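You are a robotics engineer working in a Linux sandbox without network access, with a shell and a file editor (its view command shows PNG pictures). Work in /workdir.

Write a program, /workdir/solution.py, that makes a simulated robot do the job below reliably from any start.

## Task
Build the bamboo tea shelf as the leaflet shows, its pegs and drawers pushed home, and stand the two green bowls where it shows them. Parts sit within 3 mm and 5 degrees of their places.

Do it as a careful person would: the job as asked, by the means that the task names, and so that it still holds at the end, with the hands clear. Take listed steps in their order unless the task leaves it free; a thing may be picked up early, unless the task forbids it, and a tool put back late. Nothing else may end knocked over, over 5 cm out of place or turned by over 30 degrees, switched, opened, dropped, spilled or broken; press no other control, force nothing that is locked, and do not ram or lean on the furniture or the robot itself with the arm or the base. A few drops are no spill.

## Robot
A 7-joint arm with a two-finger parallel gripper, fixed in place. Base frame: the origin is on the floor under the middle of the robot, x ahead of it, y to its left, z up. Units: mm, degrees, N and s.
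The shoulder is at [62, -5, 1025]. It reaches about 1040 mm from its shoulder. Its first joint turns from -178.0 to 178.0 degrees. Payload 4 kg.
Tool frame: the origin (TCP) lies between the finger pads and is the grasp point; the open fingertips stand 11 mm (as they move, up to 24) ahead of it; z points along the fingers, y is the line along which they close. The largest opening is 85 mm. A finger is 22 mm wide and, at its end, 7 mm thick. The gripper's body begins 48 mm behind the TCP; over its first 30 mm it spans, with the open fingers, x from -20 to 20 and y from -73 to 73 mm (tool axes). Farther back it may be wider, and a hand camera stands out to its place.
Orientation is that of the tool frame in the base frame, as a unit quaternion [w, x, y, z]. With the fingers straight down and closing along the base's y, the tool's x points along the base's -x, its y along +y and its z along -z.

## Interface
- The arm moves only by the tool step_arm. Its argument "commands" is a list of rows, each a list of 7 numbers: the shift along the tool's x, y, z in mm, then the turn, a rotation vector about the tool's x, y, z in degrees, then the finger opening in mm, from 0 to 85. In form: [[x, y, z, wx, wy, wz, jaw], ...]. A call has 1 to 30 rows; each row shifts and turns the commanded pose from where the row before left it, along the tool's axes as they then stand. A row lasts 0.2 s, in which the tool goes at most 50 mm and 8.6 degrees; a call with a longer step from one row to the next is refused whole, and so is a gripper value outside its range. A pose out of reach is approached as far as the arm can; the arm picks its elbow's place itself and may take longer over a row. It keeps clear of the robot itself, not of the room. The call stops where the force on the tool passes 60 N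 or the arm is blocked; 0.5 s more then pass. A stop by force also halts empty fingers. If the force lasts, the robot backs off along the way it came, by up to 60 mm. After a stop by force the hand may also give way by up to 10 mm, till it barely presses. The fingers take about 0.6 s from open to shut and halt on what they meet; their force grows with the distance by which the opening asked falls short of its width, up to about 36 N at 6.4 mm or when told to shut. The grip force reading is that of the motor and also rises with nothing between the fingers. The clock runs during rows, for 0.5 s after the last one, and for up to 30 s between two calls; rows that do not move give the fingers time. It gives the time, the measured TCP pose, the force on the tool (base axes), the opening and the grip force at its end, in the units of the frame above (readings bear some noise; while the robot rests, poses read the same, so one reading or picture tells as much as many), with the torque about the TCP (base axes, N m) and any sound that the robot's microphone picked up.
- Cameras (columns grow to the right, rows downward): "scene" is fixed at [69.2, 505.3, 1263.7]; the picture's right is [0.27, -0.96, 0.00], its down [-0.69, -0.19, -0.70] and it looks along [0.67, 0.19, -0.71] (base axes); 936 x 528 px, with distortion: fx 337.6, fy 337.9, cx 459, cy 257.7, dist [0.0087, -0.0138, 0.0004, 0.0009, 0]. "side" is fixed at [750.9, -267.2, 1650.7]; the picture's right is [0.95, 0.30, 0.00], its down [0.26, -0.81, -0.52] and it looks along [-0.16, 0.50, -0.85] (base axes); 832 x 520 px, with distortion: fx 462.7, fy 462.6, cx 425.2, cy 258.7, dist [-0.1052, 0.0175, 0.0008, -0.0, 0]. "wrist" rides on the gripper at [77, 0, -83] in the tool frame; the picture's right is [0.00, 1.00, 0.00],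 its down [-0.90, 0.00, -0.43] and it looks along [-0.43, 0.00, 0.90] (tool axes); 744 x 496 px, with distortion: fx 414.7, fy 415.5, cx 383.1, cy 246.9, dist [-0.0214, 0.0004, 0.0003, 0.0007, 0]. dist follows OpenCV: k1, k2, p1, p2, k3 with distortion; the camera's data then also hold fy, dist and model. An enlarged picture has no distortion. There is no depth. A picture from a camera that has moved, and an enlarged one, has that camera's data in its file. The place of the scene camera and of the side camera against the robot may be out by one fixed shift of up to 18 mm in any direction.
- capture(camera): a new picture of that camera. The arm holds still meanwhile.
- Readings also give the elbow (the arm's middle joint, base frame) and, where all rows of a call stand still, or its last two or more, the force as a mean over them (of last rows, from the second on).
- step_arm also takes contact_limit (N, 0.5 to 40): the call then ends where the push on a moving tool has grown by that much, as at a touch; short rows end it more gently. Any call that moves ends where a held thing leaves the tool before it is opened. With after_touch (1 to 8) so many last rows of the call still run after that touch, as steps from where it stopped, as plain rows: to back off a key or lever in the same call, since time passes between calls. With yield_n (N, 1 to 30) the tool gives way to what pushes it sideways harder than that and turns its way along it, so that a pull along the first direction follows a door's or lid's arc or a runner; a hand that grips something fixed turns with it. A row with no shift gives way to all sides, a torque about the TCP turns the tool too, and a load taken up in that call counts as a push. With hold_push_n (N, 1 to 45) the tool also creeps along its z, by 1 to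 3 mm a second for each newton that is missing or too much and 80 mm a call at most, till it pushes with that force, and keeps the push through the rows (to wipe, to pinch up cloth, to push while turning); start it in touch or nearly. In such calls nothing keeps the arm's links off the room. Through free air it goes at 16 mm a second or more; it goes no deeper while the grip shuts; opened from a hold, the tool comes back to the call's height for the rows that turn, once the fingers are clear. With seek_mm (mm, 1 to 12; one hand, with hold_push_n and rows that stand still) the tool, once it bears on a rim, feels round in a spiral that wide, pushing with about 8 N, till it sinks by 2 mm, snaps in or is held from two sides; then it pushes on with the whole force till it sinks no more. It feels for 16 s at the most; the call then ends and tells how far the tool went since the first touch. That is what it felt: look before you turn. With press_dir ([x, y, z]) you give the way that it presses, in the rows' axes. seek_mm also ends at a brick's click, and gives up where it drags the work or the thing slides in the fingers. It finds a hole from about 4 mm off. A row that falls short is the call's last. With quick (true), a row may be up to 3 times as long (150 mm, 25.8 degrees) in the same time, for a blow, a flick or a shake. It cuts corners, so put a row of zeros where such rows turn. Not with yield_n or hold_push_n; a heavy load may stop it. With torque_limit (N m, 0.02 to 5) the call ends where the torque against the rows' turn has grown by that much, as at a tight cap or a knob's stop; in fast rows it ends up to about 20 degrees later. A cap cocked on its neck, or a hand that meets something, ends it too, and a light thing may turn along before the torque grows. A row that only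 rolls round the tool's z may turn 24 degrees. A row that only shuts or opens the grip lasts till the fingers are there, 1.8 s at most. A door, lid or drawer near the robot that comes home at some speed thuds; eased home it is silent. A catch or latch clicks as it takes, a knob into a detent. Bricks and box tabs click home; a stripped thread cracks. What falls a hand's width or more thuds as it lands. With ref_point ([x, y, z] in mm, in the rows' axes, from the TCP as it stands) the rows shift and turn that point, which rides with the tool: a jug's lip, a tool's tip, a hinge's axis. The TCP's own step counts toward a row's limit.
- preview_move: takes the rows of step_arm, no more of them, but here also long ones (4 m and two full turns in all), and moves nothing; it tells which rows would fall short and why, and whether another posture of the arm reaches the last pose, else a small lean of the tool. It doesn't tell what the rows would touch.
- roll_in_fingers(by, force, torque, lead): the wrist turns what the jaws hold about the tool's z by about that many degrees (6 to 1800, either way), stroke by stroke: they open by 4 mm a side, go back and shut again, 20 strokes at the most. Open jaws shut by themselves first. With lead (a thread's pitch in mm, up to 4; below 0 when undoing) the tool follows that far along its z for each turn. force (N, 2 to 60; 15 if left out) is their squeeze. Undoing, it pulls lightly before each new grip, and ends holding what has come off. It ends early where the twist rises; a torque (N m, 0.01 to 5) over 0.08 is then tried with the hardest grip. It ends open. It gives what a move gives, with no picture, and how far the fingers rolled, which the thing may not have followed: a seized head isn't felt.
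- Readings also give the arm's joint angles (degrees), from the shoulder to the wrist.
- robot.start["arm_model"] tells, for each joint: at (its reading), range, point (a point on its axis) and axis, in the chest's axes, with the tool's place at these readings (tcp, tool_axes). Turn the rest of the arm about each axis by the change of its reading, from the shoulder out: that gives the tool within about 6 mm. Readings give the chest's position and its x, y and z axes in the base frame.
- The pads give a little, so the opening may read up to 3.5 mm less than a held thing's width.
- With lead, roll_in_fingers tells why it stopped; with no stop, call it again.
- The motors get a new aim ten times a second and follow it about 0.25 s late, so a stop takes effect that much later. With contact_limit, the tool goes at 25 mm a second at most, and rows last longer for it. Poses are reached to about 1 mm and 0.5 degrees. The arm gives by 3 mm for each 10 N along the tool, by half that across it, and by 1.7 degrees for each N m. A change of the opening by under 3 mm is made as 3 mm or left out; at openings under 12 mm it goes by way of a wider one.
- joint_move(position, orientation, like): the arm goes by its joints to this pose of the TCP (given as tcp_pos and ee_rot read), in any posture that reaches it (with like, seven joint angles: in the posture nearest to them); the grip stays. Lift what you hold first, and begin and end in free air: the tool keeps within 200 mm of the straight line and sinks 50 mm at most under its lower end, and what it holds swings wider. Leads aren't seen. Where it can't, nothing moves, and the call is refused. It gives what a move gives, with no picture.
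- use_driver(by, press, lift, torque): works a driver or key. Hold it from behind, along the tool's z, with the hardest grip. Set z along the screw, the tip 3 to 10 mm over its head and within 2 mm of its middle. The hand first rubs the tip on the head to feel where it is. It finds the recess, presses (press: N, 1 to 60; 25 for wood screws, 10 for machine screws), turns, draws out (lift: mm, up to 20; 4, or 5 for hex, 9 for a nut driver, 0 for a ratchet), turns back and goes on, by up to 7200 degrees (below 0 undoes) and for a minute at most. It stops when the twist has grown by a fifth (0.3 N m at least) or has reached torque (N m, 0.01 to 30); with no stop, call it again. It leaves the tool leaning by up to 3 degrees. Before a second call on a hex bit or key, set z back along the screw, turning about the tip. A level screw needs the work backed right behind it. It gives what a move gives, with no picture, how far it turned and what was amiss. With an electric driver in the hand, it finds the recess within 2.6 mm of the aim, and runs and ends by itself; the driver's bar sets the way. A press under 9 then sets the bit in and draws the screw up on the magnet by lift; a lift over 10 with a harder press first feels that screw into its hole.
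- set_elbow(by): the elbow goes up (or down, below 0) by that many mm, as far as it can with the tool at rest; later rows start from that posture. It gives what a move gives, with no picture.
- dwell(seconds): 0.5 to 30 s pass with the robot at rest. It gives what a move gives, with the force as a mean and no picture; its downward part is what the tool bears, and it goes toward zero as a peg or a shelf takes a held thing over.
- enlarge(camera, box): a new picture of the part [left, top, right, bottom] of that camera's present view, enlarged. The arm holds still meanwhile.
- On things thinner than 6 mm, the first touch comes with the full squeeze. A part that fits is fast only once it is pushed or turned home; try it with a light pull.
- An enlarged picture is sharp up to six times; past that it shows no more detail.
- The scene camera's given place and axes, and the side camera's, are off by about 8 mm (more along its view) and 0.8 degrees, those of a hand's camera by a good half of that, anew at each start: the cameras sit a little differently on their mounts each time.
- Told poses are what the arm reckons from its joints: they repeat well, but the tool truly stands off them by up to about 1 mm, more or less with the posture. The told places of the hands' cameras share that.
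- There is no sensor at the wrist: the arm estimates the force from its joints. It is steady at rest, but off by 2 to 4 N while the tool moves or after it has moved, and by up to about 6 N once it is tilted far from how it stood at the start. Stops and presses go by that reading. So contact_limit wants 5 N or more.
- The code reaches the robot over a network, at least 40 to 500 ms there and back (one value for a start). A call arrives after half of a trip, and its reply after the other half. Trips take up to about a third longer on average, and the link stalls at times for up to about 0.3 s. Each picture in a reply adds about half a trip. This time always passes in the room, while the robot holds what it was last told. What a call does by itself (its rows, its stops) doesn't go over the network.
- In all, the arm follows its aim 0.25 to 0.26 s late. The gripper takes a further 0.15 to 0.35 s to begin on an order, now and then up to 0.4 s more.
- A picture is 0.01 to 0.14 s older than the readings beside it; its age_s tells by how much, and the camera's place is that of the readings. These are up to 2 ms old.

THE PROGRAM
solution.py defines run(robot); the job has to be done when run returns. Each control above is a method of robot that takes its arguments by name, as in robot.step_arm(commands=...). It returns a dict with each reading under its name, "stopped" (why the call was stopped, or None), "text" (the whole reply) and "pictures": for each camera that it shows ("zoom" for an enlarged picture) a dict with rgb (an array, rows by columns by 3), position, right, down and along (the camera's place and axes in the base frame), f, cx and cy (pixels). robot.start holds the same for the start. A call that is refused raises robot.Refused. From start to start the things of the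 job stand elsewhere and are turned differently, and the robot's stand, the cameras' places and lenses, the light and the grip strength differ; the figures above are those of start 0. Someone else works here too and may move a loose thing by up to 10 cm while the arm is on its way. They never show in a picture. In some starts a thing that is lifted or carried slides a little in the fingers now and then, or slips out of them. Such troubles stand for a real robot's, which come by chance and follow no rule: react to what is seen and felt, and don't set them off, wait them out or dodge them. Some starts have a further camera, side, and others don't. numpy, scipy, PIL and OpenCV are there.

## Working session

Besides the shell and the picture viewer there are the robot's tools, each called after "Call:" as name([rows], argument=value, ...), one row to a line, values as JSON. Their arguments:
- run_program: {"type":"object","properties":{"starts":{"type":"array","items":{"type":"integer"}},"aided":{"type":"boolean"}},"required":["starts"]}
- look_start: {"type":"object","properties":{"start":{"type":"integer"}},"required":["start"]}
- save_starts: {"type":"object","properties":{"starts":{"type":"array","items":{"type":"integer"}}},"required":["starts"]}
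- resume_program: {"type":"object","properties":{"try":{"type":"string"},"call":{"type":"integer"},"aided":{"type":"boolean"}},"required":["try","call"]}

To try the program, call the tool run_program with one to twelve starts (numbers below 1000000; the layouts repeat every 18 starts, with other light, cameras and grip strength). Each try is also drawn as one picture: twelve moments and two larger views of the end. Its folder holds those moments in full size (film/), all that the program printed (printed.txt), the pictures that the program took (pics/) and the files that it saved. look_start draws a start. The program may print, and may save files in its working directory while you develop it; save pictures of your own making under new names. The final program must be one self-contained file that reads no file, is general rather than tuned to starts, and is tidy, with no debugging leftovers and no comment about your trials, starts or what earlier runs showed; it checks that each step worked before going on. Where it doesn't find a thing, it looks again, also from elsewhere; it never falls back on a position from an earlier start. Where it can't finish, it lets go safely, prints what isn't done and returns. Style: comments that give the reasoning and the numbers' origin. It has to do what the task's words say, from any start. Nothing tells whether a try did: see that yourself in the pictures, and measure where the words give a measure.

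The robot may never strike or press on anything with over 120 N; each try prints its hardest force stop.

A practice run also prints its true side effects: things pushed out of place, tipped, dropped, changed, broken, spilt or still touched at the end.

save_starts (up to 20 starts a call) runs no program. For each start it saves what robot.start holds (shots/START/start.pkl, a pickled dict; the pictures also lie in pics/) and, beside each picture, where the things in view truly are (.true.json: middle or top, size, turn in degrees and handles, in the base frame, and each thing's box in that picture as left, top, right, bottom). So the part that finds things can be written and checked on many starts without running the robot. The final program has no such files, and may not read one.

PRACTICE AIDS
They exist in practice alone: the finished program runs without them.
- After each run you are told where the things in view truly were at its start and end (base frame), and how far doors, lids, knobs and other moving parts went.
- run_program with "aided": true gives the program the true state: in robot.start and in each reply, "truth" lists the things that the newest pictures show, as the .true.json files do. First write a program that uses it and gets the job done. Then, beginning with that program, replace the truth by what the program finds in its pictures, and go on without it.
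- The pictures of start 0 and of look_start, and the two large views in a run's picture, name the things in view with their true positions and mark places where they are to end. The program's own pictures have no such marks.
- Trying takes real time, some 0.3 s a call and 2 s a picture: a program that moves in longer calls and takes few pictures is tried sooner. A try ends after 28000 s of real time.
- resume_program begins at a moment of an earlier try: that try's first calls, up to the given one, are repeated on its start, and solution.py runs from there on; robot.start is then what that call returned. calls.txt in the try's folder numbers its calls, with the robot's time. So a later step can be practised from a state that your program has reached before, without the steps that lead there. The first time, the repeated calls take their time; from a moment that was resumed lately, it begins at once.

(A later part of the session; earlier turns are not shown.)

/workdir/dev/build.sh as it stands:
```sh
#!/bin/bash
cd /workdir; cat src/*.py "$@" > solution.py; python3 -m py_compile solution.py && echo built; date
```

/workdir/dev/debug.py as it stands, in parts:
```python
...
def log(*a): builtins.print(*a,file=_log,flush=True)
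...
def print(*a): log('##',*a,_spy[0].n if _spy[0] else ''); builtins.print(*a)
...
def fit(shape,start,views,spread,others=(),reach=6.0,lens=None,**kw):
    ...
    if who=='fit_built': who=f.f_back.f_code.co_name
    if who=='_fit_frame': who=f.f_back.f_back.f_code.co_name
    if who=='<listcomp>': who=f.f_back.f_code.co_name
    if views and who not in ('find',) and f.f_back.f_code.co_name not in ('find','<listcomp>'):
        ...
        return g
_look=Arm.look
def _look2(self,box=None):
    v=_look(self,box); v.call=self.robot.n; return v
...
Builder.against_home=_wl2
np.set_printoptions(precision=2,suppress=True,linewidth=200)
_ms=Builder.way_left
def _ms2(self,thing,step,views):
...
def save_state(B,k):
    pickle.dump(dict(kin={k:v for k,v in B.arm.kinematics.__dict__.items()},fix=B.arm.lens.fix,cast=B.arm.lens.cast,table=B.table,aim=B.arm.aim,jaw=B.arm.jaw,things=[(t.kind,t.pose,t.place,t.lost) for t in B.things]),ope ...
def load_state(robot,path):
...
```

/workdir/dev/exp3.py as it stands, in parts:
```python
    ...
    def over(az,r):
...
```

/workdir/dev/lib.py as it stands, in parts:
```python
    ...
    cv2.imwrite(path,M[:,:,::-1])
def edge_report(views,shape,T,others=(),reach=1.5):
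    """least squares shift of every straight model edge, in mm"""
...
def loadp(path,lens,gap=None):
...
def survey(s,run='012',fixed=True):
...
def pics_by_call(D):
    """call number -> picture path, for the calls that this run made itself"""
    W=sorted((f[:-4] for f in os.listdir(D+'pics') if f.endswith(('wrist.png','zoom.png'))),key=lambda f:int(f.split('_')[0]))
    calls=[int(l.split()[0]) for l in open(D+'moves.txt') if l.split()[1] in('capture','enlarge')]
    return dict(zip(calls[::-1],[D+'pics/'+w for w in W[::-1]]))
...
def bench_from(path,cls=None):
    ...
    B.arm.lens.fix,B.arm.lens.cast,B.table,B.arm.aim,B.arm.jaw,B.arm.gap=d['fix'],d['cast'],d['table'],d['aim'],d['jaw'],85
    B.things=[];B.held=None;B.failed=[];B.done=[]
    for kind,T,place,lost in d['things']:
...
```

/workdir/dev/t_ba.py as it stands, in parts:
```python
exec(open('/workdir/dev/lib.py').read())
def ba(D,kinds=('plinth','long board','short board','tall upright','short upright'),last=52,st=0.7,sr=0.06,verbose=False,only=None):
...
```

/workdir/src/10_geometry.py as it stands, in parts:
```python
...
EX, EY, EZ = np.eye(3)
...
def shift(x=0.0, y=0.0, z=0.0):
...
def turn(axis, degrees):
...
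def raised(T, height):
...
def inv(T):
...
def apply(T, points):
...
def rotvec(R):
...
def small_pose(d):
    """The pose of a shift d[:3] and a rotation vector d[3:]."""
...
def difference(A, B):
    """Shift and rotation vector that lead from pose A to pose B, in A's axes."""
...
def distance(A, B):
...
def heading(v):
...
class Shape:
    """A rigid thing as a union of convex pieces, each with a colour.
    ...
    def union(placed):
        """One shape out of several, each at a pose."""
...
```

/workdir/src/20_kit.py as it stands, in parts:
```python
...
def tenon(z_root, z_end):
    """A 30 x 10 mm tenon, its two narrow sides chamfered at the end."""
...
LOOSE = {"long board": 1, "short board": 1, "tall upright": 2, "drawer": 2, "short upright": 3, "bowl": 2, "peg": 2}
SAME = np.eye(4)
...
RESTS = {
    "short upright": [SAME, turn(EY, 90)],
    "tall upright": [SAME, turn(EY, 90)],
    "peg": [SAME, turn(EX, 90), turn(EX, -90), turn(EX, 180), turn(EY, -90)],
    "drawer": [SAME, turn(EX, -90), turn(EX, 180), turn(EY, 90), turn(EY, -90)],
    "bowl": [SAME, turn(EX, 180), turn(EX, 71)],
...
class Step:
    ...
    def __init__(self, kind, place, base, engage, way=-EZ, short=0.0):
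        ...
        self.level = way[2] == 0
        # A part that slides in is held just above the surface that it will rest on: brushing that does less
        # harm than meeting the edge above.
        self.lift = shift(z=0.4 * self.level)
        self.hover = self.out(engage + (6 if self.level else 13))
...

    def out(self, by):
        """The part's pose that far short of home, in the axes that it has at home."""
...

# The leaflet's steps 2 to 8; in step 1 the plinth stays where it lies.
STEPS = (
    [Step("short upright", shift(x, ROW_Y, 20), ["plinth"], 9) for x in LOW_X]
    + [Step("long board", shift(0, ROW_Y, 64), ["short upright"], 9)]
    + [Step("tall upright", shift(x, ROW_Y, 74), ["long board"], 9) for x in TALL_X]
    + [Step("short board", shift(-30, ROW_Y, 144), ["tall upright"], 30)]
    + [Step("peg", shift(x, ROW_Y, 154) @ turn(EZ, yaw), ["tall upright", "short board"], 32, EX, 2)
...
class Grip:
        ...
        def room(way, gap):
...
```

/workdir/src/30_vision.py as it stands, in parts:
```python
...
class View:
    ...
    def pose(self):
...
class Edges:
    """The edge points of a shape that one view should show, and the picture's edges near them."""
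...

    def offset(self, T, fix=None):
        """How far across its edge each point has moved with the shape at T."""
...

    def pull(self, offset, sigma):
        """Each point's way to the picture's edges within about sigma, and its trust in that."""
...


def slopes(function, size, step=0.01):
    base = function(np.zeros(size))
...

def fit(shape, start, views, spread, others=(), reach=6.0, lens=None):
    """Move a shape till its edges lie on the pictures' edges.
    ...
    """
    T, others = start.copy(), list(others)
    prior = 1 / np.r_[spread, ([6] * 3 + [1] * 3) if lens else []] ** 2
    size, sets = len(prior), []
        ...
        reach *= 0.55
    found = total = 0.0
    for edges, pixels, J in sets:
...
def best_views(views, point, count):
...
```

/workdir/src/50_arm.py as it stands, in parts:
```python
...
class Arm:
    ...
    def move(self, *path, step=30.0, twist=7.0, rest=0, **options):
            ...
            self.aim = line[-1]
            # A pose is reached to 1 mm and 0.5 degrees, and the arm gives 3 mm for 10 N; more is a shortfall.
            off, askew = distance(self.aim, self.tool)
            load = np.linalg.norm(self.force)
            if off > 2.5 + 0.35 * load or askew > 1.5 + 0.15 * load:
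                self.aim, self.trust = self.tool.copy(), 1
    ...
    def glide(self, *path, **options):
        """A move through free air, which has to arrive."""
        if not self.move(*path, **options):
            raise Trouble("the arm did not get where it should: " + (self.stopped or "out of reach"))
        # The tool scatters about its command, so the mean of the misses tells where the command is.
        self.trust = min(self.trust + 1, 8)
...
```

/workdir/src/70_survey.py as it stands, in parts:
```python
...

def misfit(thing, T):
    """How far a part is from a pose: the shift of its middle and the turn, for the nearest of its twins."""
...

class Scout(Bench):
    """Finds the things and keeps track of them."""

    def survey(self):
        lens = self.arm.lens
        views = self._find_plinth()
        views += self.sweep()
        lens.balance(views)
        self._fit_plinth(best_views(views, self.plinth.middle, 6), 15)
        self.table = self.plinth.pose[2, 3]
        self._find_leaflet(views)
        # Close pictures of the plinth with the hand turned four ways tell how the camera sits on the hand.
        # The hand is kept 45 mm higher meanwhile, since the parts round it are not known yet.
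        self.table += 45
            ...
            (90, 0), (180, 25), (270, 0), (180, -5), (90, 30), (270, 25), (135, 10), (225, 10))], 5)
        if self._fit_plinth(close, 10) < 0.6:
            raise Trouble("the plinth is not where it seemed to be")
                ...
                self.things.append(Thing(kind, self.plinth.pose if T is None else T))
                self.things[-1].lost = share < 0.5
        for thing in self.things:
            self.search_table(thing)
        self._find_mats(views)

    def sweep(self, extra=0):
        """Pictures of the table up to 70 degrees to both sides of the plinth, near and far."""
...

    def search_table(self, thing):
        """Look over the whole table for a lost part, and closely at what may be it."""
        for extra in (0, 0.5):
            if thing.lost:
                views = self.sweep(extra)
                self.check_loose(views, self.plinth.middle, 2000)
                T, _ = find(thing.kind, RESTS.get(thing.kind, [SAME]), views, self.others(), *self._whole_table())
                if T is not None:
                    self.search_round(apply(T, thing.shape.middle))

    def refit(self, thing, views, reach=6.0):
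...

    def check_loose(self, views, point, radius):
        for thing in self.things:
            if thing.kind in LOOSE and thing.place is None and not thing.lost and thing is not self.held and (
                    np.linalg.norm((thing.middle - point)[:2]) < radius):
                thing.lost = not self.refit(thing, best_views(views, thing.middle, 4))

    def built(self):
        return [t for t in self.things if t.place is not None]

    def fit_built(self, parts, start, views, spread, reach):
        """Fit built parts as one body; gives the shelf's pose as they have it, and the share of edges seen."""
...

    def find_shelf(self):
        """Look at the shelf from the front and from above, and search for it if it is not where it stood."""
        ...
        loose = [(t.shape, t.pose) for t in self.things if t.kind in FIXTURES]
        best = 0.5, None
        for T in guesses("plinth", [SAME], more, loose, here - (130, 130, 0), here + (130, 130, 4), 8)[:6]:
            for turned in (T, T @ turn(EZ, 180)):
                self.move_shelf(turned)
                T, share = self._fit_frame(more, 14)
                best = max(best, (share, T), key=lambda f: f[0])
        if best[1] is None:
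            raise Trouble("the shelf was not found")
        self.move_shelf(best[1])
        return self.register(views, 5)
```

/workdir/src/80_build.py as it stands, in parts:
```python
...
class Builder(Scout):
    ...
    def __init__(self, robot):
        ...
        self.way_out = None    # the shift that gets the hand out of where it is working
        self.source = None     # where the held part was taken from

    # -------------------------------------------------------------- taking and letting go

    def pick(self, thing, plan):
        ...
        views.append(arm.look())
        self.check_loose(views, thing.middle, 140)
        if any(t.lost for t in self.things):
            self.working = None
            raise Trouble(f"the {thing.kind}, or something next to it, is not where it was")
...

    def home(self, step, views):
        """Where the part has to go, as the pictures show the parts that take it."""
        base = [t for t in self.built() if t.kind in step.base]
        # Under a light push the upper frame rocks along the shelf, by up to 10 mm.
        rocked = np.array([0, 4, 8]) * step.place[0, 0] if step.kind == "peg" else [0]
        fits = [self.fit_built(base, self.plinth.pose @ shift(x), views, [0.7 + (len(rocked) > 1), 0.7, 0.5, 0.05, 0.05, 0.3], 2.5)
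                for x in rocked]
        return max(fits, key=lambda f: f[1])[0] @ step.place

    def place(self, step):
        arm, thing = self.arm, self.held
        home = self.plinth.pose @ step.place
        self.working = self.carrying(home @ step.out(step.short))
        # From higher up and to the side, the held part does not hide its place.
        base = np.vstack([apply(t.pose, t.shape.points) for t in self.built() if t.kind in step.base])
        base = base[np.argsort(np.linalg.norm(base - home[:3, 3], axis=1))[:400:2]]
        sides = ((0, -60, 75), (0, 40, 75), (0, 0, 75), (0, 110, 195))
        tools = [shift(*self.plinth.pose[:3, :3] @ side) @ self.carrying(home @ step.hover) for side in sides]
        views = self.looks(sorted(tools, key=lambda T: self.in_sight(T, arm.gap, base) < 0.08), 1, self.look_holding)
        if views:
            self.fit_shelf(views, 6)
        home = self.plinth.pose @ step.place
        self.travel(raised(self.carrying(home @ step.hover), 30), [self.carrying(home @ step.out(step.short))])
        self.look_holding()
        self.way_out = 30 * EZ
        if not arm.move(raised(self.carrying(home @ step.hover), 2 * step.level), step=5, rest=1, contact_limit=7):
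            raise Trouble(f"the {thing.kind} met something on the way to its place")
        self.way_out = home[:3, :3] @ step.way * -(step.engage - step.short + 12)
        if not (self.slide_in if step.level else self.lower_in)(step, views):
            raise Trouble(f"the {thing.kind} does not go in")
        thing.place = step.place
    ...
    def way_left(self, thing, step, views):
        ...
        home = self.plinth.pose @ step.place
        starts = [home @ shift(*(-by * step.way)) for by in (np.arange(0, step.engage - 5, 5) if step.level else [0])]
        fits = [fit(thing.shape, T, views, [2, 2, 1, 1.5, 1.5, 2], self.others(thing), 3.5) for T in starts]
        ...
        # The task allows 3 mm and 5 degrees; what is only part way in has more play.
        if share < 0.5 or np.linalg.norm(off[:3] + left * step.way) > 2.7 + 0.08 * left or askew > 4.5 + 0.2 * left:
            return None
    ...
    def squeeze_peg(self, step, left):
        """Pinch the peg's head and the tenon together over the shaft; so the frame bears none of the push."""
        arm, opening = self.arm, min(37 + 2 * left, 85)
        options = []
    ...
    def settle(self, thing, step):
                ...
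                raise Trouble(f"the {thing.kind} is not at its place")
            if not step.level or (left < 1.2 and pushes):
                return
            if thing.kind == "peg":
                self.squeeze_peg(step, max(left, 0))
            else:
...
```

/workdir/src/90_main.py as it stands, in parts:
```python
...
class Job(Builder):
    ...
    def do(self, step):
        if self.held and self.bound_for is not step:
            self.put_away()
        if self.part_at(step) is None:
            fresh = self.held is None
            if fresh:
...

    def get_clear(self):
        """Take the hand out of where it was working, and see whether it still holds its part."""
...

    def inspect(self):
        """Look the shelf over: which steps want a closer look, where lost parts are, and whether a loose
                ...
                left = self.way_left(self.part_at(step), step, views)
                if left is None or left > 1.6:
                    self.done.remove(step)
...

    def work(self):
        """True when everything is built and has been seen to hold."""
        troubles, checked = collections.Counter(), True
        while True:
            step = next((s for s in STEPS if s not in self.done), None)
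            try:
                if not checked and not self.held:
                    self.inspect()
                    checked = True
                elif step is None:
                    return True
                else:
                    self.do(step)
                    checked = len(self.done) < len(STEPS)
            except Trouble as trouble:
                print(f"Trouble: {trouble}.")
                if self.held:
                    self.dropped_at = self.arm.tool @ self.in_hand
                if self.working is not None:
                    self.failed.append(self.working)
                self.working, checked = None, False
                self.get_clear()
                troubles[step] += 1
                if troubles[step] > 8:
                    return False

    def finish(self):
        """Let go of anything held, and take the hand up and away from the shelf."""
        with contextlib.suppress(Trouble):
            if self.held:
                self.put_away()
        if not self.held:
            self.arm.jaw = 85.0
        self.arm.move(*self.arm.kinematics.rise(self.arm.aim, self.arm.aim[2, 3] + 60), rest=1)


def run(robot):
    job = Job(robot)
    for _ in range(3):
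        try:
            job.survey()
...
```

View /tmp/m.png

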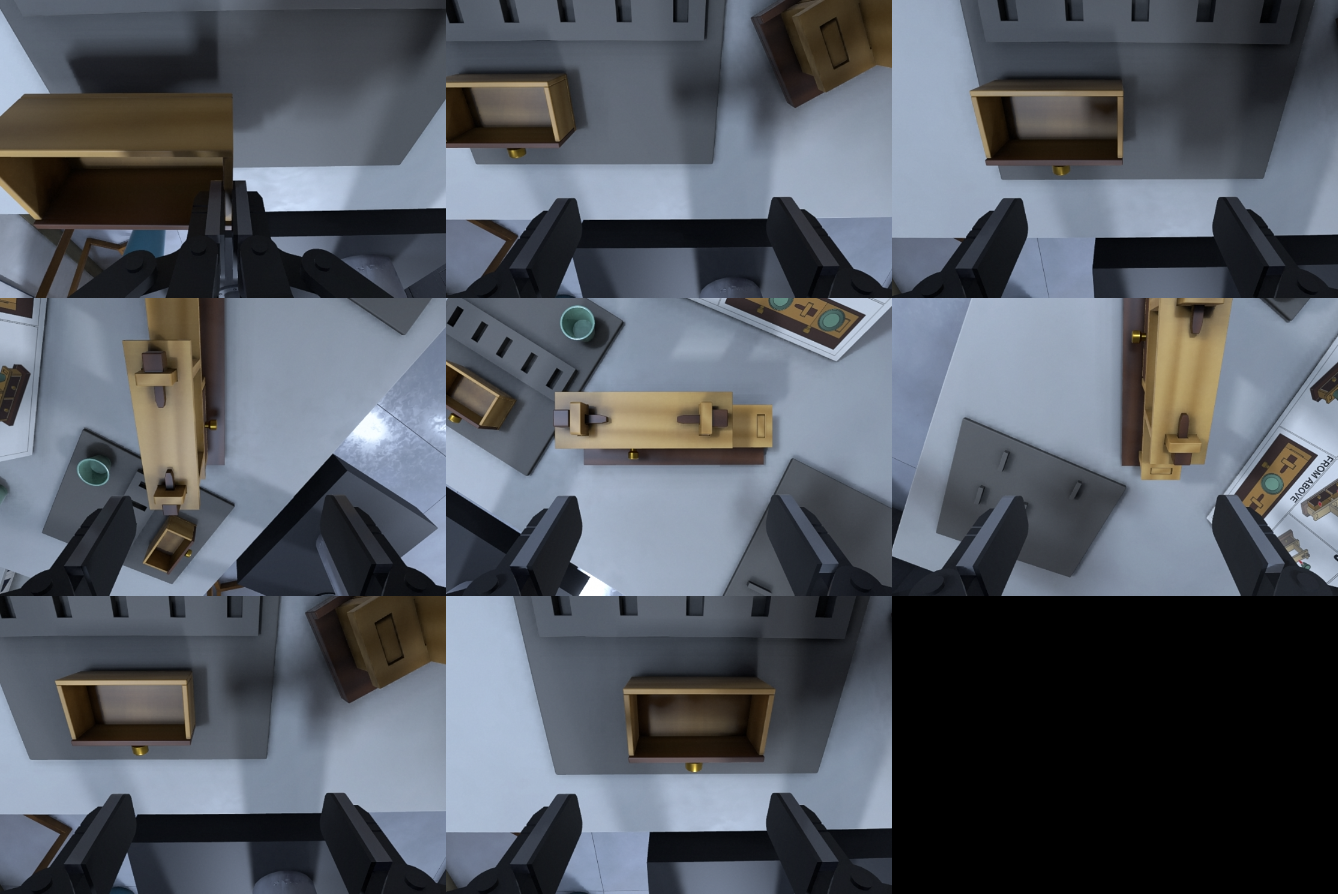

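```bash
cd /workdir; cp -r src /tmp/src_020; python3 - <<'EOF'
import re
def sub(path, old, new, count=1):
    s=open(path).read()
    assert s.count(old)>=1, (path, old)
    assert count!=1 or s.count(old)==1, (path, old, s.count(old))
    open(path,'w').write(s.replace(old,new))
V='src/30_vision.py'
s=open(V).read()
a=s.index('    T, others = start.copy(), list(others)\n    prior'); b=s.index('    found = total = 0.0')
s=s[:a]+'''    T, others, size = start.copy(), list(others), 12 if lens else 6
    # In each posture the arm stands off its told pose in its own way, by up to 1 mm. So the last picture
    # counts as right, and each of the others may slip a little against it.
    slips = np.zeros((len(views), 3))
    prior = 1 / np.r_[spread, ([6] * 3 + [1] * 3) if lens else [], [0.4] * (slips.size - 3), [0.01] * 3] ** 2
    while True:
        sets = []
        for i, view in enumerate(views):
            scale = view.f[0] / max(60, np.linalg.norm(apply(T, shape.middle) - view.pose[:3, 3]))
            pixels, here = max(2.5, reach * scale), T @ shift(*slips[i])
            edges = Edges(view, shape, here, others, pixels)
            if edges.count >= 8:
                J = np.zeros((edges.count, len(prior)))
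                J[:, :size] = edges.slopes(here, lens)
                J[:, size + 3 * i:size + 3 * i + 3] = J[:, :3]
                sets.append((edges, pixels, J))
        if not sets:
            return T, 0.0, 0
        sofar = np.r_[difference(start, T), difference(SAME, lens.fix) if lens else [], slips.ravel()]
        d = np.zeros(len(prior))
        for narrow in (0.6, 0.6, 0.45, 0.45, 0.3, 0.3):
            A, b = np.diag(prior), -prior * (sofar + d)
            for edges, pixels, J in sets:
                sigma = max(0.8, narrow * pixels)
                way, trust = edges.pull(J @ d, sigma)
                # Points along one edge share their errors: about eight count as one.
                w = trust / (8 * (0.5 * sigma) ** 2)
                A, b = A + J.T @ (J * w[:, None]), b + J.T @ (w * way)
            d += np.linalg.solve(A, b)
        T, slips = T @ small_pose(d[:6]), slips + d[size:].reshape(-1, 3)
        if lens:
            lens.fix = lens.fix @ small_pose(d[6:12])
        if reach < 0.7:
            break
        reach *= 0.55
'''+s[b:]
a=s.index('    def offset(self, T, fix=None):'); b=s.index('    def pull(self')
s=s[:a]+'''    def slopes(self, T, lens):
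        """How fast each point moves across its edge as the shape at T, and the lens if given, shift and turn."""
        local, steps = inv(self.view.pose) @ T, [small_pose(0.01 * e) for e in np.eye(6)]
        moved = [local @ step for step in steps] + [inv(step) @ local for step in steps if lens]
        return np.array([np.sum((self.view.pixels(apply(M, self.points)) - self.at) * self.normal, 1) for M in moved]).T / 0.01

'''+s[b:]
a=s.index('def slopes(function'); b=s.index('def fit(shape')
s=s[:a]+s[b:]
open(V,'w').write(s)

A='src/50_arm.py'
sub(A,'''            # A pose is reached to 1 mm and 0.5 degrees, and the arm gives 3 mm for 10 N; more is a shortfall.
            off, askew = distance(self.aim, self.tool)
            load = np.linalg.norm(self.force)
            if off > 2.5 + 0.35 * load or askew > 1.5 + 0.15 * load:''','''            # A pose is reached to 1 mm and 0.5 degrees, and the arm gives 3 mm for each 10 N, which it may
            # read 4 N low; more is a shortfall.
            off, askew = distance(self.aim, self.tool)
            load = np.linalg.norm(self.force)
            if off > 2.5 + 0.6 * load or askew > 1.5 + 0.2 * load:''')
sub(A,'''        if not self.move(*path, **options):
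            raise Trouble("the arm did not get where it should: " + (self.stopped or "out of reach"))
''','''        arrived = self.move(*path, **options)
        if not arrived and not self.stopped and distance(self.tool, path[-1])[0] < 10:
            # The command was not quite where it was thought to be; by now that is set right.
            arrived = self.move(path[-1], step=5, rest=1)
        if not arrived:
            raise Trouble("the arm did not get where it should: " + (self.stopped or "out of reach"))
''')

K='src/20_kit.py'
sub(K,'''        # A part that slides in is held just above the surface that it will rest on: brushing that does less
        # harm than meeting the edge above.
        self.lift = shift(z=0.4 * self.level)''','''        # A part that slides in is held just above the surface that it will rest on: a peg has 1.3 mm of
        # play in height, a drawer 2 mm.
        self.lift = shift(z=0.6 * self.level)''')
sub(K,'''# The leaflet's steps 2 to 8''','''def leaning(kind, place, sway):
    """A place in the shelf's axes with the upper frame swayed along the shelf. The joints' play lets the tall
    uprights (70 mm high, 10 thick) tip on their shoulders till the short board is about 10 mm over."""
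    if kind == "tall upright":
        return raised(place, abs(sway) / 14) @ turn(EY, np.degrees(sway / 70))
    return shift(sway * (place[2, 3] - 74) / 70, 0, abs(sway) / 7) @ place if place[2, 3] > 100 else place


# The leaflet's steps 2 to 8''')

S='src/70_survey.py'
s=open(S).read()
a=s.index('def misfit'); b=s.index('class Scout')
s=s[:a]+s[b:]
a=s.index('    def fit_built('); b=s.index('    def find_shelf(')
s=s[:a]+'''    def site(self, step):
        """Where a step's part belongs, as the shelf stands now."""
        return self.plinth.pose @ leaning(step.kind, step.place, self.sway)

    def fit_built(self, parts, views, spread, reach, sway):
        """Fit built parts as one body; gives the shelf's pose as they have it, and the share of edges seen."""
        others = self.others(*parts)
        if self.held:
            others += [(self.held.shape, view.tool @ self.in_hand, 1.0) for view in views]
        shape = Shape.union([(t.shape, leaning(t.kind, t.place, sway)) for t in parts])
        T, share, count = fit(shape, self.plinth.pose, views, spread, others, reach)
        return (T, share) if count >= 20 else (self.plinth.pose, 1.0)

    def move_shelf(self, T, sway):
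        """The shelf can only slide and turn on the table, and sway."""
        back, now = np.linalg.inv(self.plinth.pose), shift(*T[:2, 3], self.table) @ turn(EZ, heading(T[:3, 0]))
        for t in self.built():
            t.pose = now @ leaning(t.kind, t.place, sway) @ inv(leaning(t.kind, t.place, self.sway)) @ back @ t.pose
        self.sway = sway

    def _fit_frame(self, views, reach):
        """The shelf's pose, the share of its edges that was seen, and its sway."""
        frame = [t for t in self.built() if t.kind not in ("peg", "drawer", "bowl")]

        def fitted(sway, way=0.7):
            return *self.fit_built(frame, views, [way, way, 0.5, 0.05, 0.05, way / 3], max(way, 2), sway), sway

        # A few edges fit in many ways, so the shelf counts as swayed or moved only if that fits clearly better.
        best = first = fitted(self.sway)
        if any(t.kind == "short board" for t in frame) and (first[1] < 0.7 or self.sway):
            best = max(map(fitted, range(-10, 11, 2)), key=lambda f: f[1] + 0.05 * (f[2] == 0) + 0.03 * (f[2] == self.sway))
        if best[1] < 0.8 and reach > 2:
            moved = max((fitted(sway, reach) for sway in {0, best[2]}), key=lambda f: f[1])
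            if moved[1] > max(first[1] + 0.12, best[1] + 0.03):
                return moved
        return best

    def fit_shelf(self, views, reach):
        T, share, sway = self._fit_frame(views, reach)
        if share < 0.45:
            raise Trouble("the shelf does not show where it stood")
        self.move_shelf(T, sway)

    def register(self, views, reach):
        """Fit the shelf to pictures from unlike postures. In each the arm is up to 1 mm off in its own way,
        so the shelf is put at the mean and each picture's camera is shifted to agree with that."""
        fits = [(view, *self._fit_frame([view], reach)) for view in views]
        fits = [f for f in fits if f[2] >= 0.5]
        if not fits:
            raise Trouble("the shelf does not show where it stood")
        mean = np.mean([difference(self.plinth.pose, T) for _, T, _, _ in fits], 0)
        self.move_shelf(self.plinth.pose @ small_pose(mean), max(fits, key=lambda f: f[2])[3])
        for view, T, _, _ in fits:
            view.told, view.tool = (self.plinth.pose @ inv(T) @ P for P in (view.told, view.tool))
        return [f[0] for f in fits]

'''+s[b:]
open(S,'w').write(s)
sub(S,'''        best = 0.5, None
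        for T in guesses("plinth", [SAME], more, loose, here - (130, 130, 0), here + (130, 130, 4), 8)[:6]:
            for turned in (T, T @ turn(EZ, 180)):
                self.move_shelf(turned)
                T, share = self._fit_frame(more, 14)
                best = max(best, (share, T), key=lambda f: f[0])
        if best[1] is None:
            raise Trouble("the shelf was not found")
        self.move_shelf(best[1])
        return self.register(views, 5)''','''        best = self.plinth.pose, 0.5, 0
        for T in guesses("plinth", [SAME], more, loose, here - (130, 130, 0), here + (130, 130, 4), 8)[:6]:
            for turned in (T, T @ turn(EZ, 180)):
                self.move_shelf(turned, 0)
                best = max(best, self._fit_frame(more, 14), key=lambda f: f[1])
        self.move_shelf(best[0], best[2])
        return self.register(views, 5)''')
sub(S,'''    """Finds the things and keeps track of them."""

''','''    """Finds the things and keeps track of them."""

    def __init__(self, robot):
        super().__init__(robot)
        self.plinth = None
        self.sway = 0          # how far the upper frame leans along the shelf

''')
sub(S,'''        # Close pictures of the plinth with the hand turned four ways tell how the camera sits on the hand.
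        # The hand is kept''','''        # Close pictures of the plinth with the hand turned several ways tell where the camera sits on the hand,
        # and the far ones how it is turned. The hand is kept''')
sub(S,''' 45 mm higher meanwhile, since the parts round it are not known yet.''',''' 45 mm higher, since the parts are not known yet.''')
sub(S,'self._fit_plinth(close, 10) < 0.6','self._fit_plinth(views + close, 10) < 0.6')
sub(S,'''                self.things[-1].lost = share < 0.5
        for thing in self.things:
            self.search_table(thing)
''','''                self.things[-1].lost = share < 0.5
        self.search()
''')
sub(S,'''    def search_table(self, thing):
        """Look over the whole table for a lost part, and closely at what may be it."""
        for extra in (0, 0.5):
            if thing.lost:
                views = self.sweep(extra)
                self.check_loose(views, self.plinth.middle, 2000)
                T, _ = find(thing.kind, RESTS.get(thing.kind, [SAME]), views, self.others(), *self._whole_table())
                if T is not None:
                    self.search_round(apply(T, thing.shape.middle))
''','''    def search(self):
        """Look for the lost parts round where they were; then over the whole table, and closely at what may be them."""
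        for thing in self.things:
            if thing.lost:
                self.search_round(thing.middle)
        for extra in (0, 0.5):
            views = self.sweep(extra) if any(t.lost for t in self.things) else []
            self.check_loose(views, self.plinth.middle, 2000)
            for thing in self.things:
                if thing.lost:
                    T, _ = find(thing.kind, RESTS.get(thing.kind, [SAME]), views, self.others(), *self._whole_table())
                    if T is not None:
                        self.search_round(apply(T, thing.shape.middle))
''')
sub(S,'''    def check_loose(self, views, point, radius):
        for thing in self.things:
            if thing.kind in LOOSE and thing.place is None and not thing.lost and thing is not self.held and (
                    np.linalg.norm((thing.middle - point)[:2]) < radius):
                thing.lost = not self.refit(thing, best_views(views, thing.middle, 4))
''','''    def check_loose(self, views, point, radius):
        """Fit the loose parts round a point anew. False if one of them is gone."""
        near = [t for t in self.things if t.kind in LOOSE and t.place is None and not t.lost and t is not self.held
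                and np.linalg.norm((t.middle - point)[:2]) < radius]
        for thing in near if views else ():
            thing.lost = not self.refit(thing, best_views(views, thing.middle, 4))
        return not any(t.lost for t in near)
''')

B='src/80_build.py'
sub(B,'''        self.check_loose(views, thing.middle, 140)
        if any(t.lost for t in self.things):
''','''        if not self.check_loose(views, thing.middle, 140):
''')
s=open(B).read()
a=s.index('    def home(self'); b=s.index('        self.working = self.carrying(home @ step.out(step.short))')
s=s[:a]+'''    def home(self, step, views):
        """Where the part has to go, as the pictures show the parts that take it."""
        base = [t for t in self.built() if t.kind in step.base]
        along = 1.7 if step.kind == "peg" else 0.7
        T, _ = self.fit_built(base, views, [along, 0.7, 0.5, 0.05, 0.05, 0.3], 2.5, self.sway)
        home = T @ leaning(step.kind, step.place, self.sway)
        if self.lying is not None:
            height, tilt = self.lying
            home = raised(home, self.site(step)[2, 3] + height - home[2, 3]) @ turn(EY, tilt)
        return home

    def lay_peg(self, step):
        """Lay the held peg on the short board, behind its tenon. Pictures tell its height and tilt less well
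        than the hole asks, so note how high and how tilted it seems when it lies flat."""
        arm, tool = self.arm, self.carrying(self.site(step) @ shift(50))
        if min(self.room(raised(tool, up), arm.gap) for up in (0, 10, 20)) < 0.7:
            return
        self.travel(raised(tool, 35), [tool])
        self.way_out = 35 * EZ
        arm.glide(raised(tool, 14), step=8)
        arm.move(raised(tool, -4), step=2, rest=1, contact_limit=6)
        off = difference(self.site(step), self.look_holding().tool @ self.in_hand)
        if abs(off[2]) < 2.5 and abs(off[4]) < 4:
            self.lying = off[2], off[4]
        arm.glide(raised(arm.aim, 35), step=8)
        self.way_out = None

    def place(self, step):
        arm, thing, home, self.lying = self.arm, self.held, self.site(step), None
'''+s[b:]
open(B,'w').write(s)
sub(B,'''        home = self.plinth.pose @ step.place
        self.travel(raised(self.carrying(home @ step.hover), 30), [self.carrying(home @ step.out(step.short))])
        self.look_holding()
        self.way_out = 30 * EZ
''','''        if step.kind == "peg":
            self.lay_peg(step)
        home = self.site(step)
        self.travel(raised(self.carrying(home @ step.hover), 30), [self.carrying(home @ step.out(step.short))])
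        self.look_holding()
        self.way_out = 30 * EZ
''')
sub(B,'''        self.source = None     # where the held part was taken from
''','''        self.source = None     # where the held part was taken from
        self.lying = None      # how high and how tilted the held peg seemed, lying on the board
''')
sub(B,'''        starts = [home @ shift(*(-by * step.way)) for by in (np.arange(0, step.engage - 5, 5) if step.level else [0])]''',
'''        ways = range(-10 * (step.kind == "peg"), step.engage - 5, 5) if step.level else [0]
        starts = [home @ shift(*(-by * step.way)) for by in ways]''')
sub(B,'''> 2.7 + 0.08 * left or askew > 4.5 + 0.2 * left:''','''> 2.7 + 0.08 * abs(left) or askew > 4.5 + 0.2 * abs(left):''')
sub(B,'''        """Pinch the peg's head and the tenon together over the shaft; so the frame bears none of the push."""
        arm, opening = self.arm, min(37 + 2 * left, 85)''','''        """Pinch the peg's head and the tenon together over the shaft. So the frame bears none of the push, and
        if it leans, it is set upright."""
        arm, opening = self.arm, float(np.clip(37 + 2 * left, 53, 85))''')
sub(B,'''(left < 1.2 and pushes)''','''(-1.9 < left < 1.2 and pushes)''')
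sub(B,'''self.squeeze_peg(step, max(left, 0))''','''self.squeeze_peg(step, left)''')

M='src/90_main.py'
sub(M,'if left is None or left > 1.6:','if left is None or not -2.3 < left < 1.6:')
sub(M,'''        for thing in self.things:
            if thing.lost:
                self.search_round(thing.middle)
                self.search_table(thing)
''','''        self.search()
''')
sub(M,'''        if self.held and self.bound_for is not step:
            self.put_away()
        if self.part_at(step) is None:''','''        if self.part_at(step) is None:''')
sub(M,'''                if not checked and not self.held:
''','''                if self.held and self.bound_for is not step:
                    self.put_away()
                elif not checked and not self.held:
''')
EOF
grep -n "plinth.pose @ step.place" src/*.py
```

```text
src/80_build.py:131:        goal = self.plinth.pose @ step.place
src/80_build.py:274:        home = self.plinth.pose @ step.place
src/80_build.py:305:            tool = self.plinth.pose @ step.place @ backed(tips, tip_reach(opening))
src/80_build.py:324:        arm, home = self.arm, self.plinth.pose @ step.place
src/90_main.py:96:                away = thing.middle - apply(self.plinth.pose @ step.place, thing.shape.middle)
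```

```bash
cd /workdir; python3 - <<'EOF'
M='src/90_main.py'
s=open(M).read()
a=s.index('    def get_clear('); b=s.index('    def inspect(')
s=s[:a]+'''    def get_clear(self, trouble):
        """Take the hand out of where it was working, and see whether it still holds its part."""
        print(f"Trouble: {trouble}.")
        arm, thing = self.arm, self.held
        if self.working is not None:
            self.failed.append(self.working)
        if thing:
            thing.pose = arm.tool @ self.in_hand
        elif arm.jaw == 0 and arm.gap > 3:
            arm.fingers(arm.gap + 12)
        # The part may leave the fingers on the way; the hand goes on all the same.
        with contextlib.suppress(Trouble):
            if self.way_out is not None:
                arm.move(shift(*self.way_out) @ arm.aim, step=4, rest=1)
        with contextlib.suppress(Trouble):
            arm.move(*arm.kinematics.rise(arm.aim, arm.aim[2, 3] + 30), step=6, rest=3)
        self.working = self.way_out = None
        if thing and not self.still_held():
            print(f"The {thing.kind} has slipped out of the fingers.")
            thing.lost, self.held = True, None

'''+s[b:]
a=s.index('    def work(self)')
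s=s[:a]+'''    def work(self):
        """Build till every step is done and a last look has found all at their places, or a step keeps failing."""
        setbacks, checked = collections.Counter(), True
        while max(setbacks.values(), default=0) < 10:
            step = next((s for s in STEPS if s not in self.done), None)
            try:
                if self.held and self.bound_for is not step:
                    self.put_away()
                elif not self.held and not checked:
                    before = set(self.done)
                    self.inspect()
                    setbacks.update(before - set(self.done))
                    checked = True
                elif step is None:
                    return
                else:
                    self.do(step)
                    checked = len(self.done) < len(STEPS)
            except Trouble as trouble:
                self.get_clear(trouble)
                setbacks[step] += 1
                checked = False

    def finish(self):
        """Let go of anything held, and take the hand up and away from the shelf."""
        for _ in range(3):
            try:
                if self.held:
                    self.put_away()
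                self.arm.jaw = 85.0
                self.arm.move(*self.arm.kinematics.rise(self.arm.aim, self.arm.aim[2, 3] + 60), rest=1)
                return
            except Trouble as trouble:
                self.get_clear(trouble)


def run(robot):
    job = Job(robot)
    for _ in range(3):
        try:
            job.survey()
        except Trouble as trouble:
            job.get_clear(trouble)
        else:
            job.work()
            break
    job.finish()
    missing = [step.kind for step in STEPS if step not in job.done]
    print("Not done: " + ", ".join(missing) + "." if missing else "The tea shelf is built and the bowls stand on it.")
'''
open(M,'w').write(s)
s=open('dev/debug.py').read()
s=s.replace("""_look=Arm.look
""","""_move=Arm.move
def _move2(self,*a,**k):
    r=_move(self,*a,**k); self.robot.log.write(f"   off {np.round(self.tool[:3,3]-self.aim[:3,3],1)} {np.round(rotvec(self.tool@inv(self.aim)),1)} {r}\\n"); return r
Arm.move=_move2
_look=Arm.look
""")
s=s.replace("""    if who=='_fit_frame': who=f.f_back.f_back.f_code.co_name
""","""    if who=='fitted' and f.f_code.co_name=='fit_built':
        if f.f_locals['sway']!=f.f_locals['self'].sway: return T,s,n
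        who='frame'
""")
s=s.replace("""_ms=Builder.way_left""","""_mv=Scout.move_shelf
def _mv2(self,T,sway):
    if sway!=self.sway: log('   SWAY',sway,self.arm.robot.n)
    _mv(self,T,sway)
Scout.move_shelf=_mv2
_lp=Builder.lay_peg
def _lp2(self,step):
    _lp(self,step); log('   LYING',None if self.lying is None else np.round(self.lying,2))
Builder.lay_peg=_lp2
_ms=Builder.way_left""")
s=s.replace("fix=B.arm.lens.fix,","sway=B.sway,fix=B.arm.lens.fix,")
open('dev/debug.py','w').write(s)
s=open('dev/lib.py').read()
s=s.replace("B.things=[];B.held=None;","B.things=[];B.sway=d.get('sway',0);B.lying=None;B.held=None;")
s=s.replace("if l.split()[1] in('capture','enlarge')","if l[0]!=' ' and l.split()[1] in('capture','enlarge')")
a=s.index("def edge_report"); b=s.index("np.set_printoptions")
s=s[:a]+s[b:]
open('dev/lib.py','w').write(s)
EOF
cat > /tmp/a.py <<'EOF'
exec(open('/workdir/dev/lib.py').read())
import time
for r in ['020_start7','020_start8','020_start4','020_start16','019_start13','019_start2']:
    D=f'/workdir/runs/{r}/'; B=bench_from(D+'state0.pkl'); P=pics_by_call(D); L=B.arm.lens
    V=[loadp(P[c],L,85) for c in sorted(P) if c<=52]; B.things=B.things[:2]; t0=time.time()
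    L.fix=SAME; B._fit_plinth(best_views(V[:-5],B.plinth.middle,6),15); f1=difference(SAME,L.fix)
    sh=B._fit_plinth(V,10); print(r,f1,difference(SAME,L.fix),round(sh,2),B.plinth.pose[:3,3],round(heading(B.plinth.pose[:3,0]),2),round(time.time()-t0,1))
D='/workdir/runs/020_start8/'; B=bench_from(D+'state8.pkl'); P=pics_by_call(D)
for c in (437,444,448,455,462,493,506,510,513,521,524,527):
    v=loadp(P[c],B.arm.lens,16 if c<515 else 85); t0=time.time(); T,sh,sw=B._fit_frame([v],5); print(c,difference(B.plinth.pose,T),round(sh,2),sw,round(time.time()-t0,1)); B.move_shelf(T,sw)
EOF
python3 /tmp/a.py
```

```text
020_start7 [ 6.38 -4.01  1.81  0.19  0.01  0.25] [ 5.51 -3.46  5.48  0.14  0.09  0.23] 0.88 [ 510.34 -242.95  731.77] -90.13 0.8
020_start8 [-1.25 -0.45 -0.19  0.36 -0.21 -0.3 ] [-1.04  1.85  0.2   0.37 -0.06 -0.23] 0.88 [515.51 344.09 731.08] -42.27 0.8
020_start4 [ 3.16 -1.63  0.75  0.05  0.46  0.42] [-0.29  0.53  5.26 -0.04  0.6   0.26] 0.93 [ 460.57 -123.71  731.16] -57.89 0.7
020_start16 [ 7.56  2.56 -0.08 -0.19  0.   -0.34] [ 5.67  2.67  1.96 -0.41  0.14 -0.31] 0.9 [466.4  -56.46 730.75] -88.57 0.8
019_start13 [ 1.65  3.63 -0.18  0.38 -0.3  -0.  ] [ 0.62  3.16  0.43  0.27 -0.3  -0.01] 0.89 [ 462.81 -222.68  729.95] -75.96 0.9
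019_start2 [ 3.49 -5.94 -3.31 -0.05  0.39 -0.06] [  1.59  -5.03 -10.58   0.03   0.38  -0.14] 0.9 [ 465.93 -207.47  731.1 ] -99.72 0.9
437 [ 0.14 -0.86  0.66 -0.14  0.07 -0.35] 0.7 0 0.9
444 [ 0.7   0.68  0.54 -0.08  0.01 -0.07] 0.84 0 0.1
448 [-0.94  0.34  0.47 -0.07 -0.04 -0.13] 0.59 -10 0.8
455 [ 0.03 -0.91  0.38 -0.12 -0.01  0.05] 0.65 6 1.0
462 [ 0.78  1.18  0.08 -0.06  0.05 -0.13] 0.68 4 0.8
493 [-0.23 -0.29  0.72 -0.04  0.01 -0.11] 0.53 8 1.1
506 [ 1.64  0.06  1.   -0.01  0.03 -0.02] 0.79 6 0.9
510 [ 0.8  -0.17 -0.4  -0.05  0.07  0.28] 0.68 -10 0.8
513 [-1.07  0.23  3.12  0.   -0.01  0.35] 0.53 0 0.7Traceback (most recent call last):
  File "/tmp/a.py", line 10, in <module>
    v=loadp(P[c],B.arm.lens,16 if c<515 else 85); t0=time.time(); T,sh,sw=B._fit_frame([v],5); print(c,difference(B.plinth.pose,T),round(sh,2),sw,round(time.time()-t0,1)); B.move_shelf(T,sw)
            ~^^^
KeyError: 521
```

```bash
cd /workdir; dev/build.sh dev/debug.py dev/resume.py dev/exp5.py; cat dev/resume.py; df -h /workdir | tail -1; du -sh runs
```

```text
built
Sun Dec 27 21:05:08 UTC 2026
RESUME=None
/dev/vda        252G  2.9G   79G   4% /
1.4G	runs
```

Call:
run_program(starts=[7,8,1,3])

```text
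start 7: the program ran to its end; ended at 1288 s after 552 calls; force stops 0; side effects: none; picture: runs/021_start7/film.png
truly, at the start (base frame, mm): shelf plinth middle [510.0, -244.0, 745.0], turned -90.0 degrees; short upright middle [488.0, 70.0, 770.0], turned -90.0 degrees; short upright middle [488.0, 24.0, 770.0], turned -90.0 degrees; short upright middle [488.0, -22.0, 770.0], turned -90.0 degrees; tall upright middle [488.0, 162.0, 793.0], turned -90.0 degrees; tall upright middle [488.0, 116.0, 793.0], turned -90.0 degrees; long shelf board middle [437.0, -464.0, 751.0], turned 5.0 degrees; short shelf board middle [400.0, -555.0, 751.0], turned 5.0 degrees; locking peg middle [345.0, 121.0, 746.0], turned -104.0 degrees; small tea drawer middle [343.0, -680.0, 759.0], turned 1.0 degrees; locking peg middle [367.0, -106.0, 738.0], turned -169.0 degrees; small tea drawer middle [614.0, -632.0, 757.0], turned 78.0 degrees; celadon tea bowl middle [621.0, 91.0, 754.0], turned -96.0 degrees; celadon tea bowl middle [654.0, -18.0, 746.0], turned 32.0 degrees; second shelf parts board middle [446.0, -555.0, 738.0], turned -85.0 degrees
truly, at the end (base frame, mm): shelf plinth middle [510.0, -244.0, 745.0], turned -90.0 degrees; short upright middle [520.0, -359.0, 772.0], turned 90.0 degrees; short upright middle [520.0, -244.0, 772.0], turned 90.0 degrees; short upright middle [521.0, -129.0, 772.0], turned 90.0 degrees; tall upright middle [521.0, -274.0, 849.0], turned 90.0 degrees; tall upright middle [521.0, -154.0, 849.0], turned 90.0 degrees; long shelf board middle [521.0, -244.0, 799.0], turned -90.0 degrees; short shelf board middle [521.0, -214.0, 879.0], turned -90.0 degrees; locking peg middle [522.0, -158.0, 892.0],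 turned -90.0 degrees; small tea drawer middle [343.0, -680.0, 759.0], turned 1.0 degrees; locking peg middle [508.0, -66.0, 738.0], turned 99.0 degrees; small tea drawer middle [614.0, -632.0, 757.0], turned 78.0 degrees; celadon tea bowl middle [621.0, 91.0, 754.0], turned -96.0 degrees; celadon tea bowl middle [654.0, -18.0, 746.0], turned 32.0 degrees
Trouble: the peg is not at its place.
Trouble: no peg can be taken.
Trouble: no peg can be taken.
Trouble: no peg can be taken.
Trouble: no peg can be taken.
Trouble: no peg can be taken.
Trouble: no peg can be taken.
Trouble: no peg can be taken.
Trouble: no peg can be taken.
Trouble: no peg can be taken.
Trouble: no peg can be taken.
Not done: peg, drawer, drawer, bowl, bowl.

start 8: the program ran to its end; ended at 974 s after 474 calls; force stops 0; side effects: none; picture: runs/021_start8/film.png
truly, at the start (base frame, mm): shelf plinth middle [516.0, 343.0, 745.0], turned -42.0 degrees; short upright middle [296.0, 536.0, 770.0], turned -45.0 degrees; short upright middle [328.0, 503.0, 770.0], turned -45.0 degrees; short upright middle [361.0, 471.0, 770.0], turned -45.0 degrees; tall upright middle [231.0, 601.0, 793.0], turned -45.0 degrees; tall upright middle [263.0, 568.0, 793.0], turned -45.0 degrees; long shelf board middle [679.0, 128.0, 751.0], turned 53.0 degrees; short shelf board middle [722.0, 39.0, 751.0], turned 53.0 degrees; locking peg middle [211.0, 477.0, 746.0], turned 138.0 degrees; small tea drawer middle [764.0, -51.0, 759.0], turned 61.0 degrees; locking peg middle [383.0, 321.0, 738.0], turned -73.0 degrees; small tea drawer middle [897.0, 103.0, 759.0], turned 26.0 degrees; celadon tea bowl middle [440.0, 739.0, 746.0], turned 58.0 degrees; celadon tea bowl middle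 [473.0, 667.0, 746.0], turned 125.0 degrees
truly, at the end (base frame, mm): shelf plinth middle [516.0, 343.0, 745.0], turned -42.0 degrees; short upright middle [438.0, 428.0, 772.0], turned 138.0 degrees; short upright middle [523.0, 351.0, 772.0], turned -42.0 degrees; short upright middle [608.0, 273.0, 772.0], turned -42.0 degrees; tall upright middle [546.0, 331.0, 850.0], turned -42.0 degrees; tall upright middle [457.0, 412.0, 849.0], turned -42.0 degrees; long shelf board middle [523.0, 351.0, 799.0], turned -42.0 degrees; short shelf board middle [501.0, 371.0, 879.0], turned 138.0 degrees; locking peg middle [200.0, 564.0, 746.0], turned 138.0 degrees; small tea drawer middle [764.0, -51.0, 759.0], turned 61.0 degrees; locking peg middle [459.0, 409.0, 892.0], turned -42.0 degrees; small tea drawer middle [897.0, 103.0, 759.0], turned 26.0 degrees; celadon tea bowl middle [440.0, 739.0, 746.0], turned 58.0 degrees; celadon tea bowl middle [473.0, 667.0, 746.0], turned 125.0 degrees
Trouble: the fingers did not close on the peg.
Trouble: the peg, or something next to it, is not where it was.
Trouble: no peg can be taken.
Trouble: no peg can be taken.
Trouble: no peg can be taken.
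Trouble: no peg can be taken.
Trouble: no peg can be taken.
Trouble: no peg can be taken.
Trouble: no peg can be taken.
Trouble: no peg can be taken.
Not done: peg, drawer, drawer, bowl, bowl.

start 1: the program ran to its end; ended at 1034 s after 601 calls; force stops 0; side effects: none; picture: runs/021_start1/film.png
truly, at the start (base frame, mm): shelf plinth middle [520.0, -42.0, 745.0], turned -91.0 degrees; short upright middle [488.0, 270.0, 770.0], turned -90.0 degrees; short upright middle [488.0, 224.0, 770.0], turned -90.0 degrees; short upright middle [488.0, 178.0, 770.0], turned -90.0 degrees; tall upright middle [488.0, 362.0, 793.0], turned -90.0 degrees; tall upright middle [488.0, 316.0, 793.0], turned -90.0 degrees; long shelf board middle [448.0, -254.0, 751.0], turned 4.0 degrees; short shelf board middle [409.0, -345.0, 751.0], turned 4.0 degrees; locking peg middle [350.0, 288.0, 746.0], turned 122.0 degrees; small tea drawer middle [390.0, -481.0, 759.0], turned 92.0 degrees; locking peg middle [352.0, 124.0, 743.0], turned 71.0 degrees; small tea drawer middle [596.0, -454.0, 759.0], turned 101.0 degrees; celadon tea bowl middle [639.0, 299.0, 750.0], turned -14.0 degrees; celadon tea bowl middle [683.0, 143.0, 746.0], turned 22.0 degrees; second shelf parts board middle [454.0, -345.0, 738.0], turned -86.0 degrees; shelf leaflet middle [805.0, -125.0, 863.0], turned -87.0 degrees
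truly, at the end (base frame, mm): shelf plinth middle [520.0, -42.0, 745.0], turned -91.0 degrees; short upright middle [533.0, 73.0, 772.0], turned 88.0 degrees; short upright middle [530.0, -42.0, 772.0], turned -92.0 degrees; short upright middle [527.0, -157.0, 772.0], turned -91.0 degrees; tall upright middle [529.0, -72.0, 849.0], turned -91.0 degrees; tall upright middle [532.0, 48.0, 849.0], turned -91.0 degrees; long shelf board middle [530.0, -42.0, 799.0], turned -91.0 degrees; short shelf board middle [531.0, -12.0, 879.0], turned 89.0 degrees; locking peg middle [532.0, 45.0, 892.0], turned -91.0 degrees; small tea drawer middle [523.0, 17.0, 771.0], turned -91.0 degrees; locking peg middle [530.0, -68.0, 892.0], turned 89.0 degrees; small tea drawer middle [519.0, -99.0, 771.0], turned -91.0 degrees; celadon tea bowl middle [530.0, -11.0, 900.0], turned -75.0 degrees; celadon tea bowl middle [527.0, -128.0, 820.0], turned -100.0 degrees; shelf leaflet middle [805.0, -125.0, 863.0], turned -87.0 degrees
The tea shelf is built and the bowls stand on it.

start 3: the program ran to its end; ended at 1249 s after 761 calls; force stops 0; side effects: none; picture: runs/021_start3/film.png
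truly, at the start (base frame, mm): shelf plinth middle [534.0, 334.0, 745.0], turned -44.0 degrees; short upright middle [296.0, 536.0, 770.0], turned -45.0 degrees; short upright middle [328.0, 503.0, 770.0], turned -45.0 degrees; short upright middle [361.0, 471.0, 770.0], turned -45.0 degrees; tall upright middle [231.0, 601.0, 793.0], turned -45.0 degrees; tall upright middle [263.0, 568.0, 793.0], turned -45.0 degrees; long shelf board middle [658.0, 159.0, 751.0], turned 45.0 degrees; short shelf board middle [689.0, 65.0, 751.0], turned 45.0 degrees; locking peg middle [209.0, 455.0, 746.0], turned 25.0 degrees; small tea drawer middle [728.0, -95.0, 759.0], turned 79.0 degrees; locking peg middle [290.0, 360.0, 746.0], turned -118.0 degrees; small tea drawer middle [846.0, 204.0, 755.0], turned 134.0 degrees; celadon tea bowl middle [458.0, 716.0, 746.0], turned 164.0 degrees; celadon tea bowl middle [439.0, 507.0, 754.0], turned -67.0 degrees; second shelf parts board middle [723.0, 94.0, 738.0], turned -45.0 degrees
truly, at the end (base frame, mm): shelf plinth middle [534.0, 334.0, 745.0], turned -44.0 degrees; short upright middle [541.0, 342.0, 772.0], turned 136.0 degrees; short upright middle [457.0, 421.0, 772.0], turned -44.0 degrees; short upright middle [624.0, 262.0, 772.0], turned 137.0 degrees; tall upright middle [563.0, 321.0, 849.0], turned -43.0 degrees; tall upright middle [476.0, 404.0, 849.0], turned -44.0 degrees; long shelf board middle [541.0, 342.0, 799.0], turned -44.0 degrees; short shelf board middle [519.0, 362.0, 879.0], turned -43.0 degrees; locking peg middle [477.0, 402.0, 892.0], turned -43.0 degrees; small tea drawer middle [493.0, 376.0, 771.0], turned -43.0 degrees; locking peg middle [560.0, 324.0, 892.0], turned 137.0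 degrees; small tea drawer middle [576.0, 296.0, 771.0], turned -43.0 degrees; celadon tea bowl middle [519.0, 362.0, 900.0], turned 87.0 degrees; celadon tea bowl middle [603.0, 281.0, 820.0], turned 105.0 degrees; shelf leaflet middle [671.0, 535.0, 863.0], turned -48.0 degrees
Trouble: the fingers did not close on the peg.
Trouble: the peg, or something next to it, is not where it was.
Trouble: the arm found no way: it found no way there; nothing moved.
Trouble: the drawer, or something next to it, is not where it was.
The tea shelf is built and the bowls stand on it.
```

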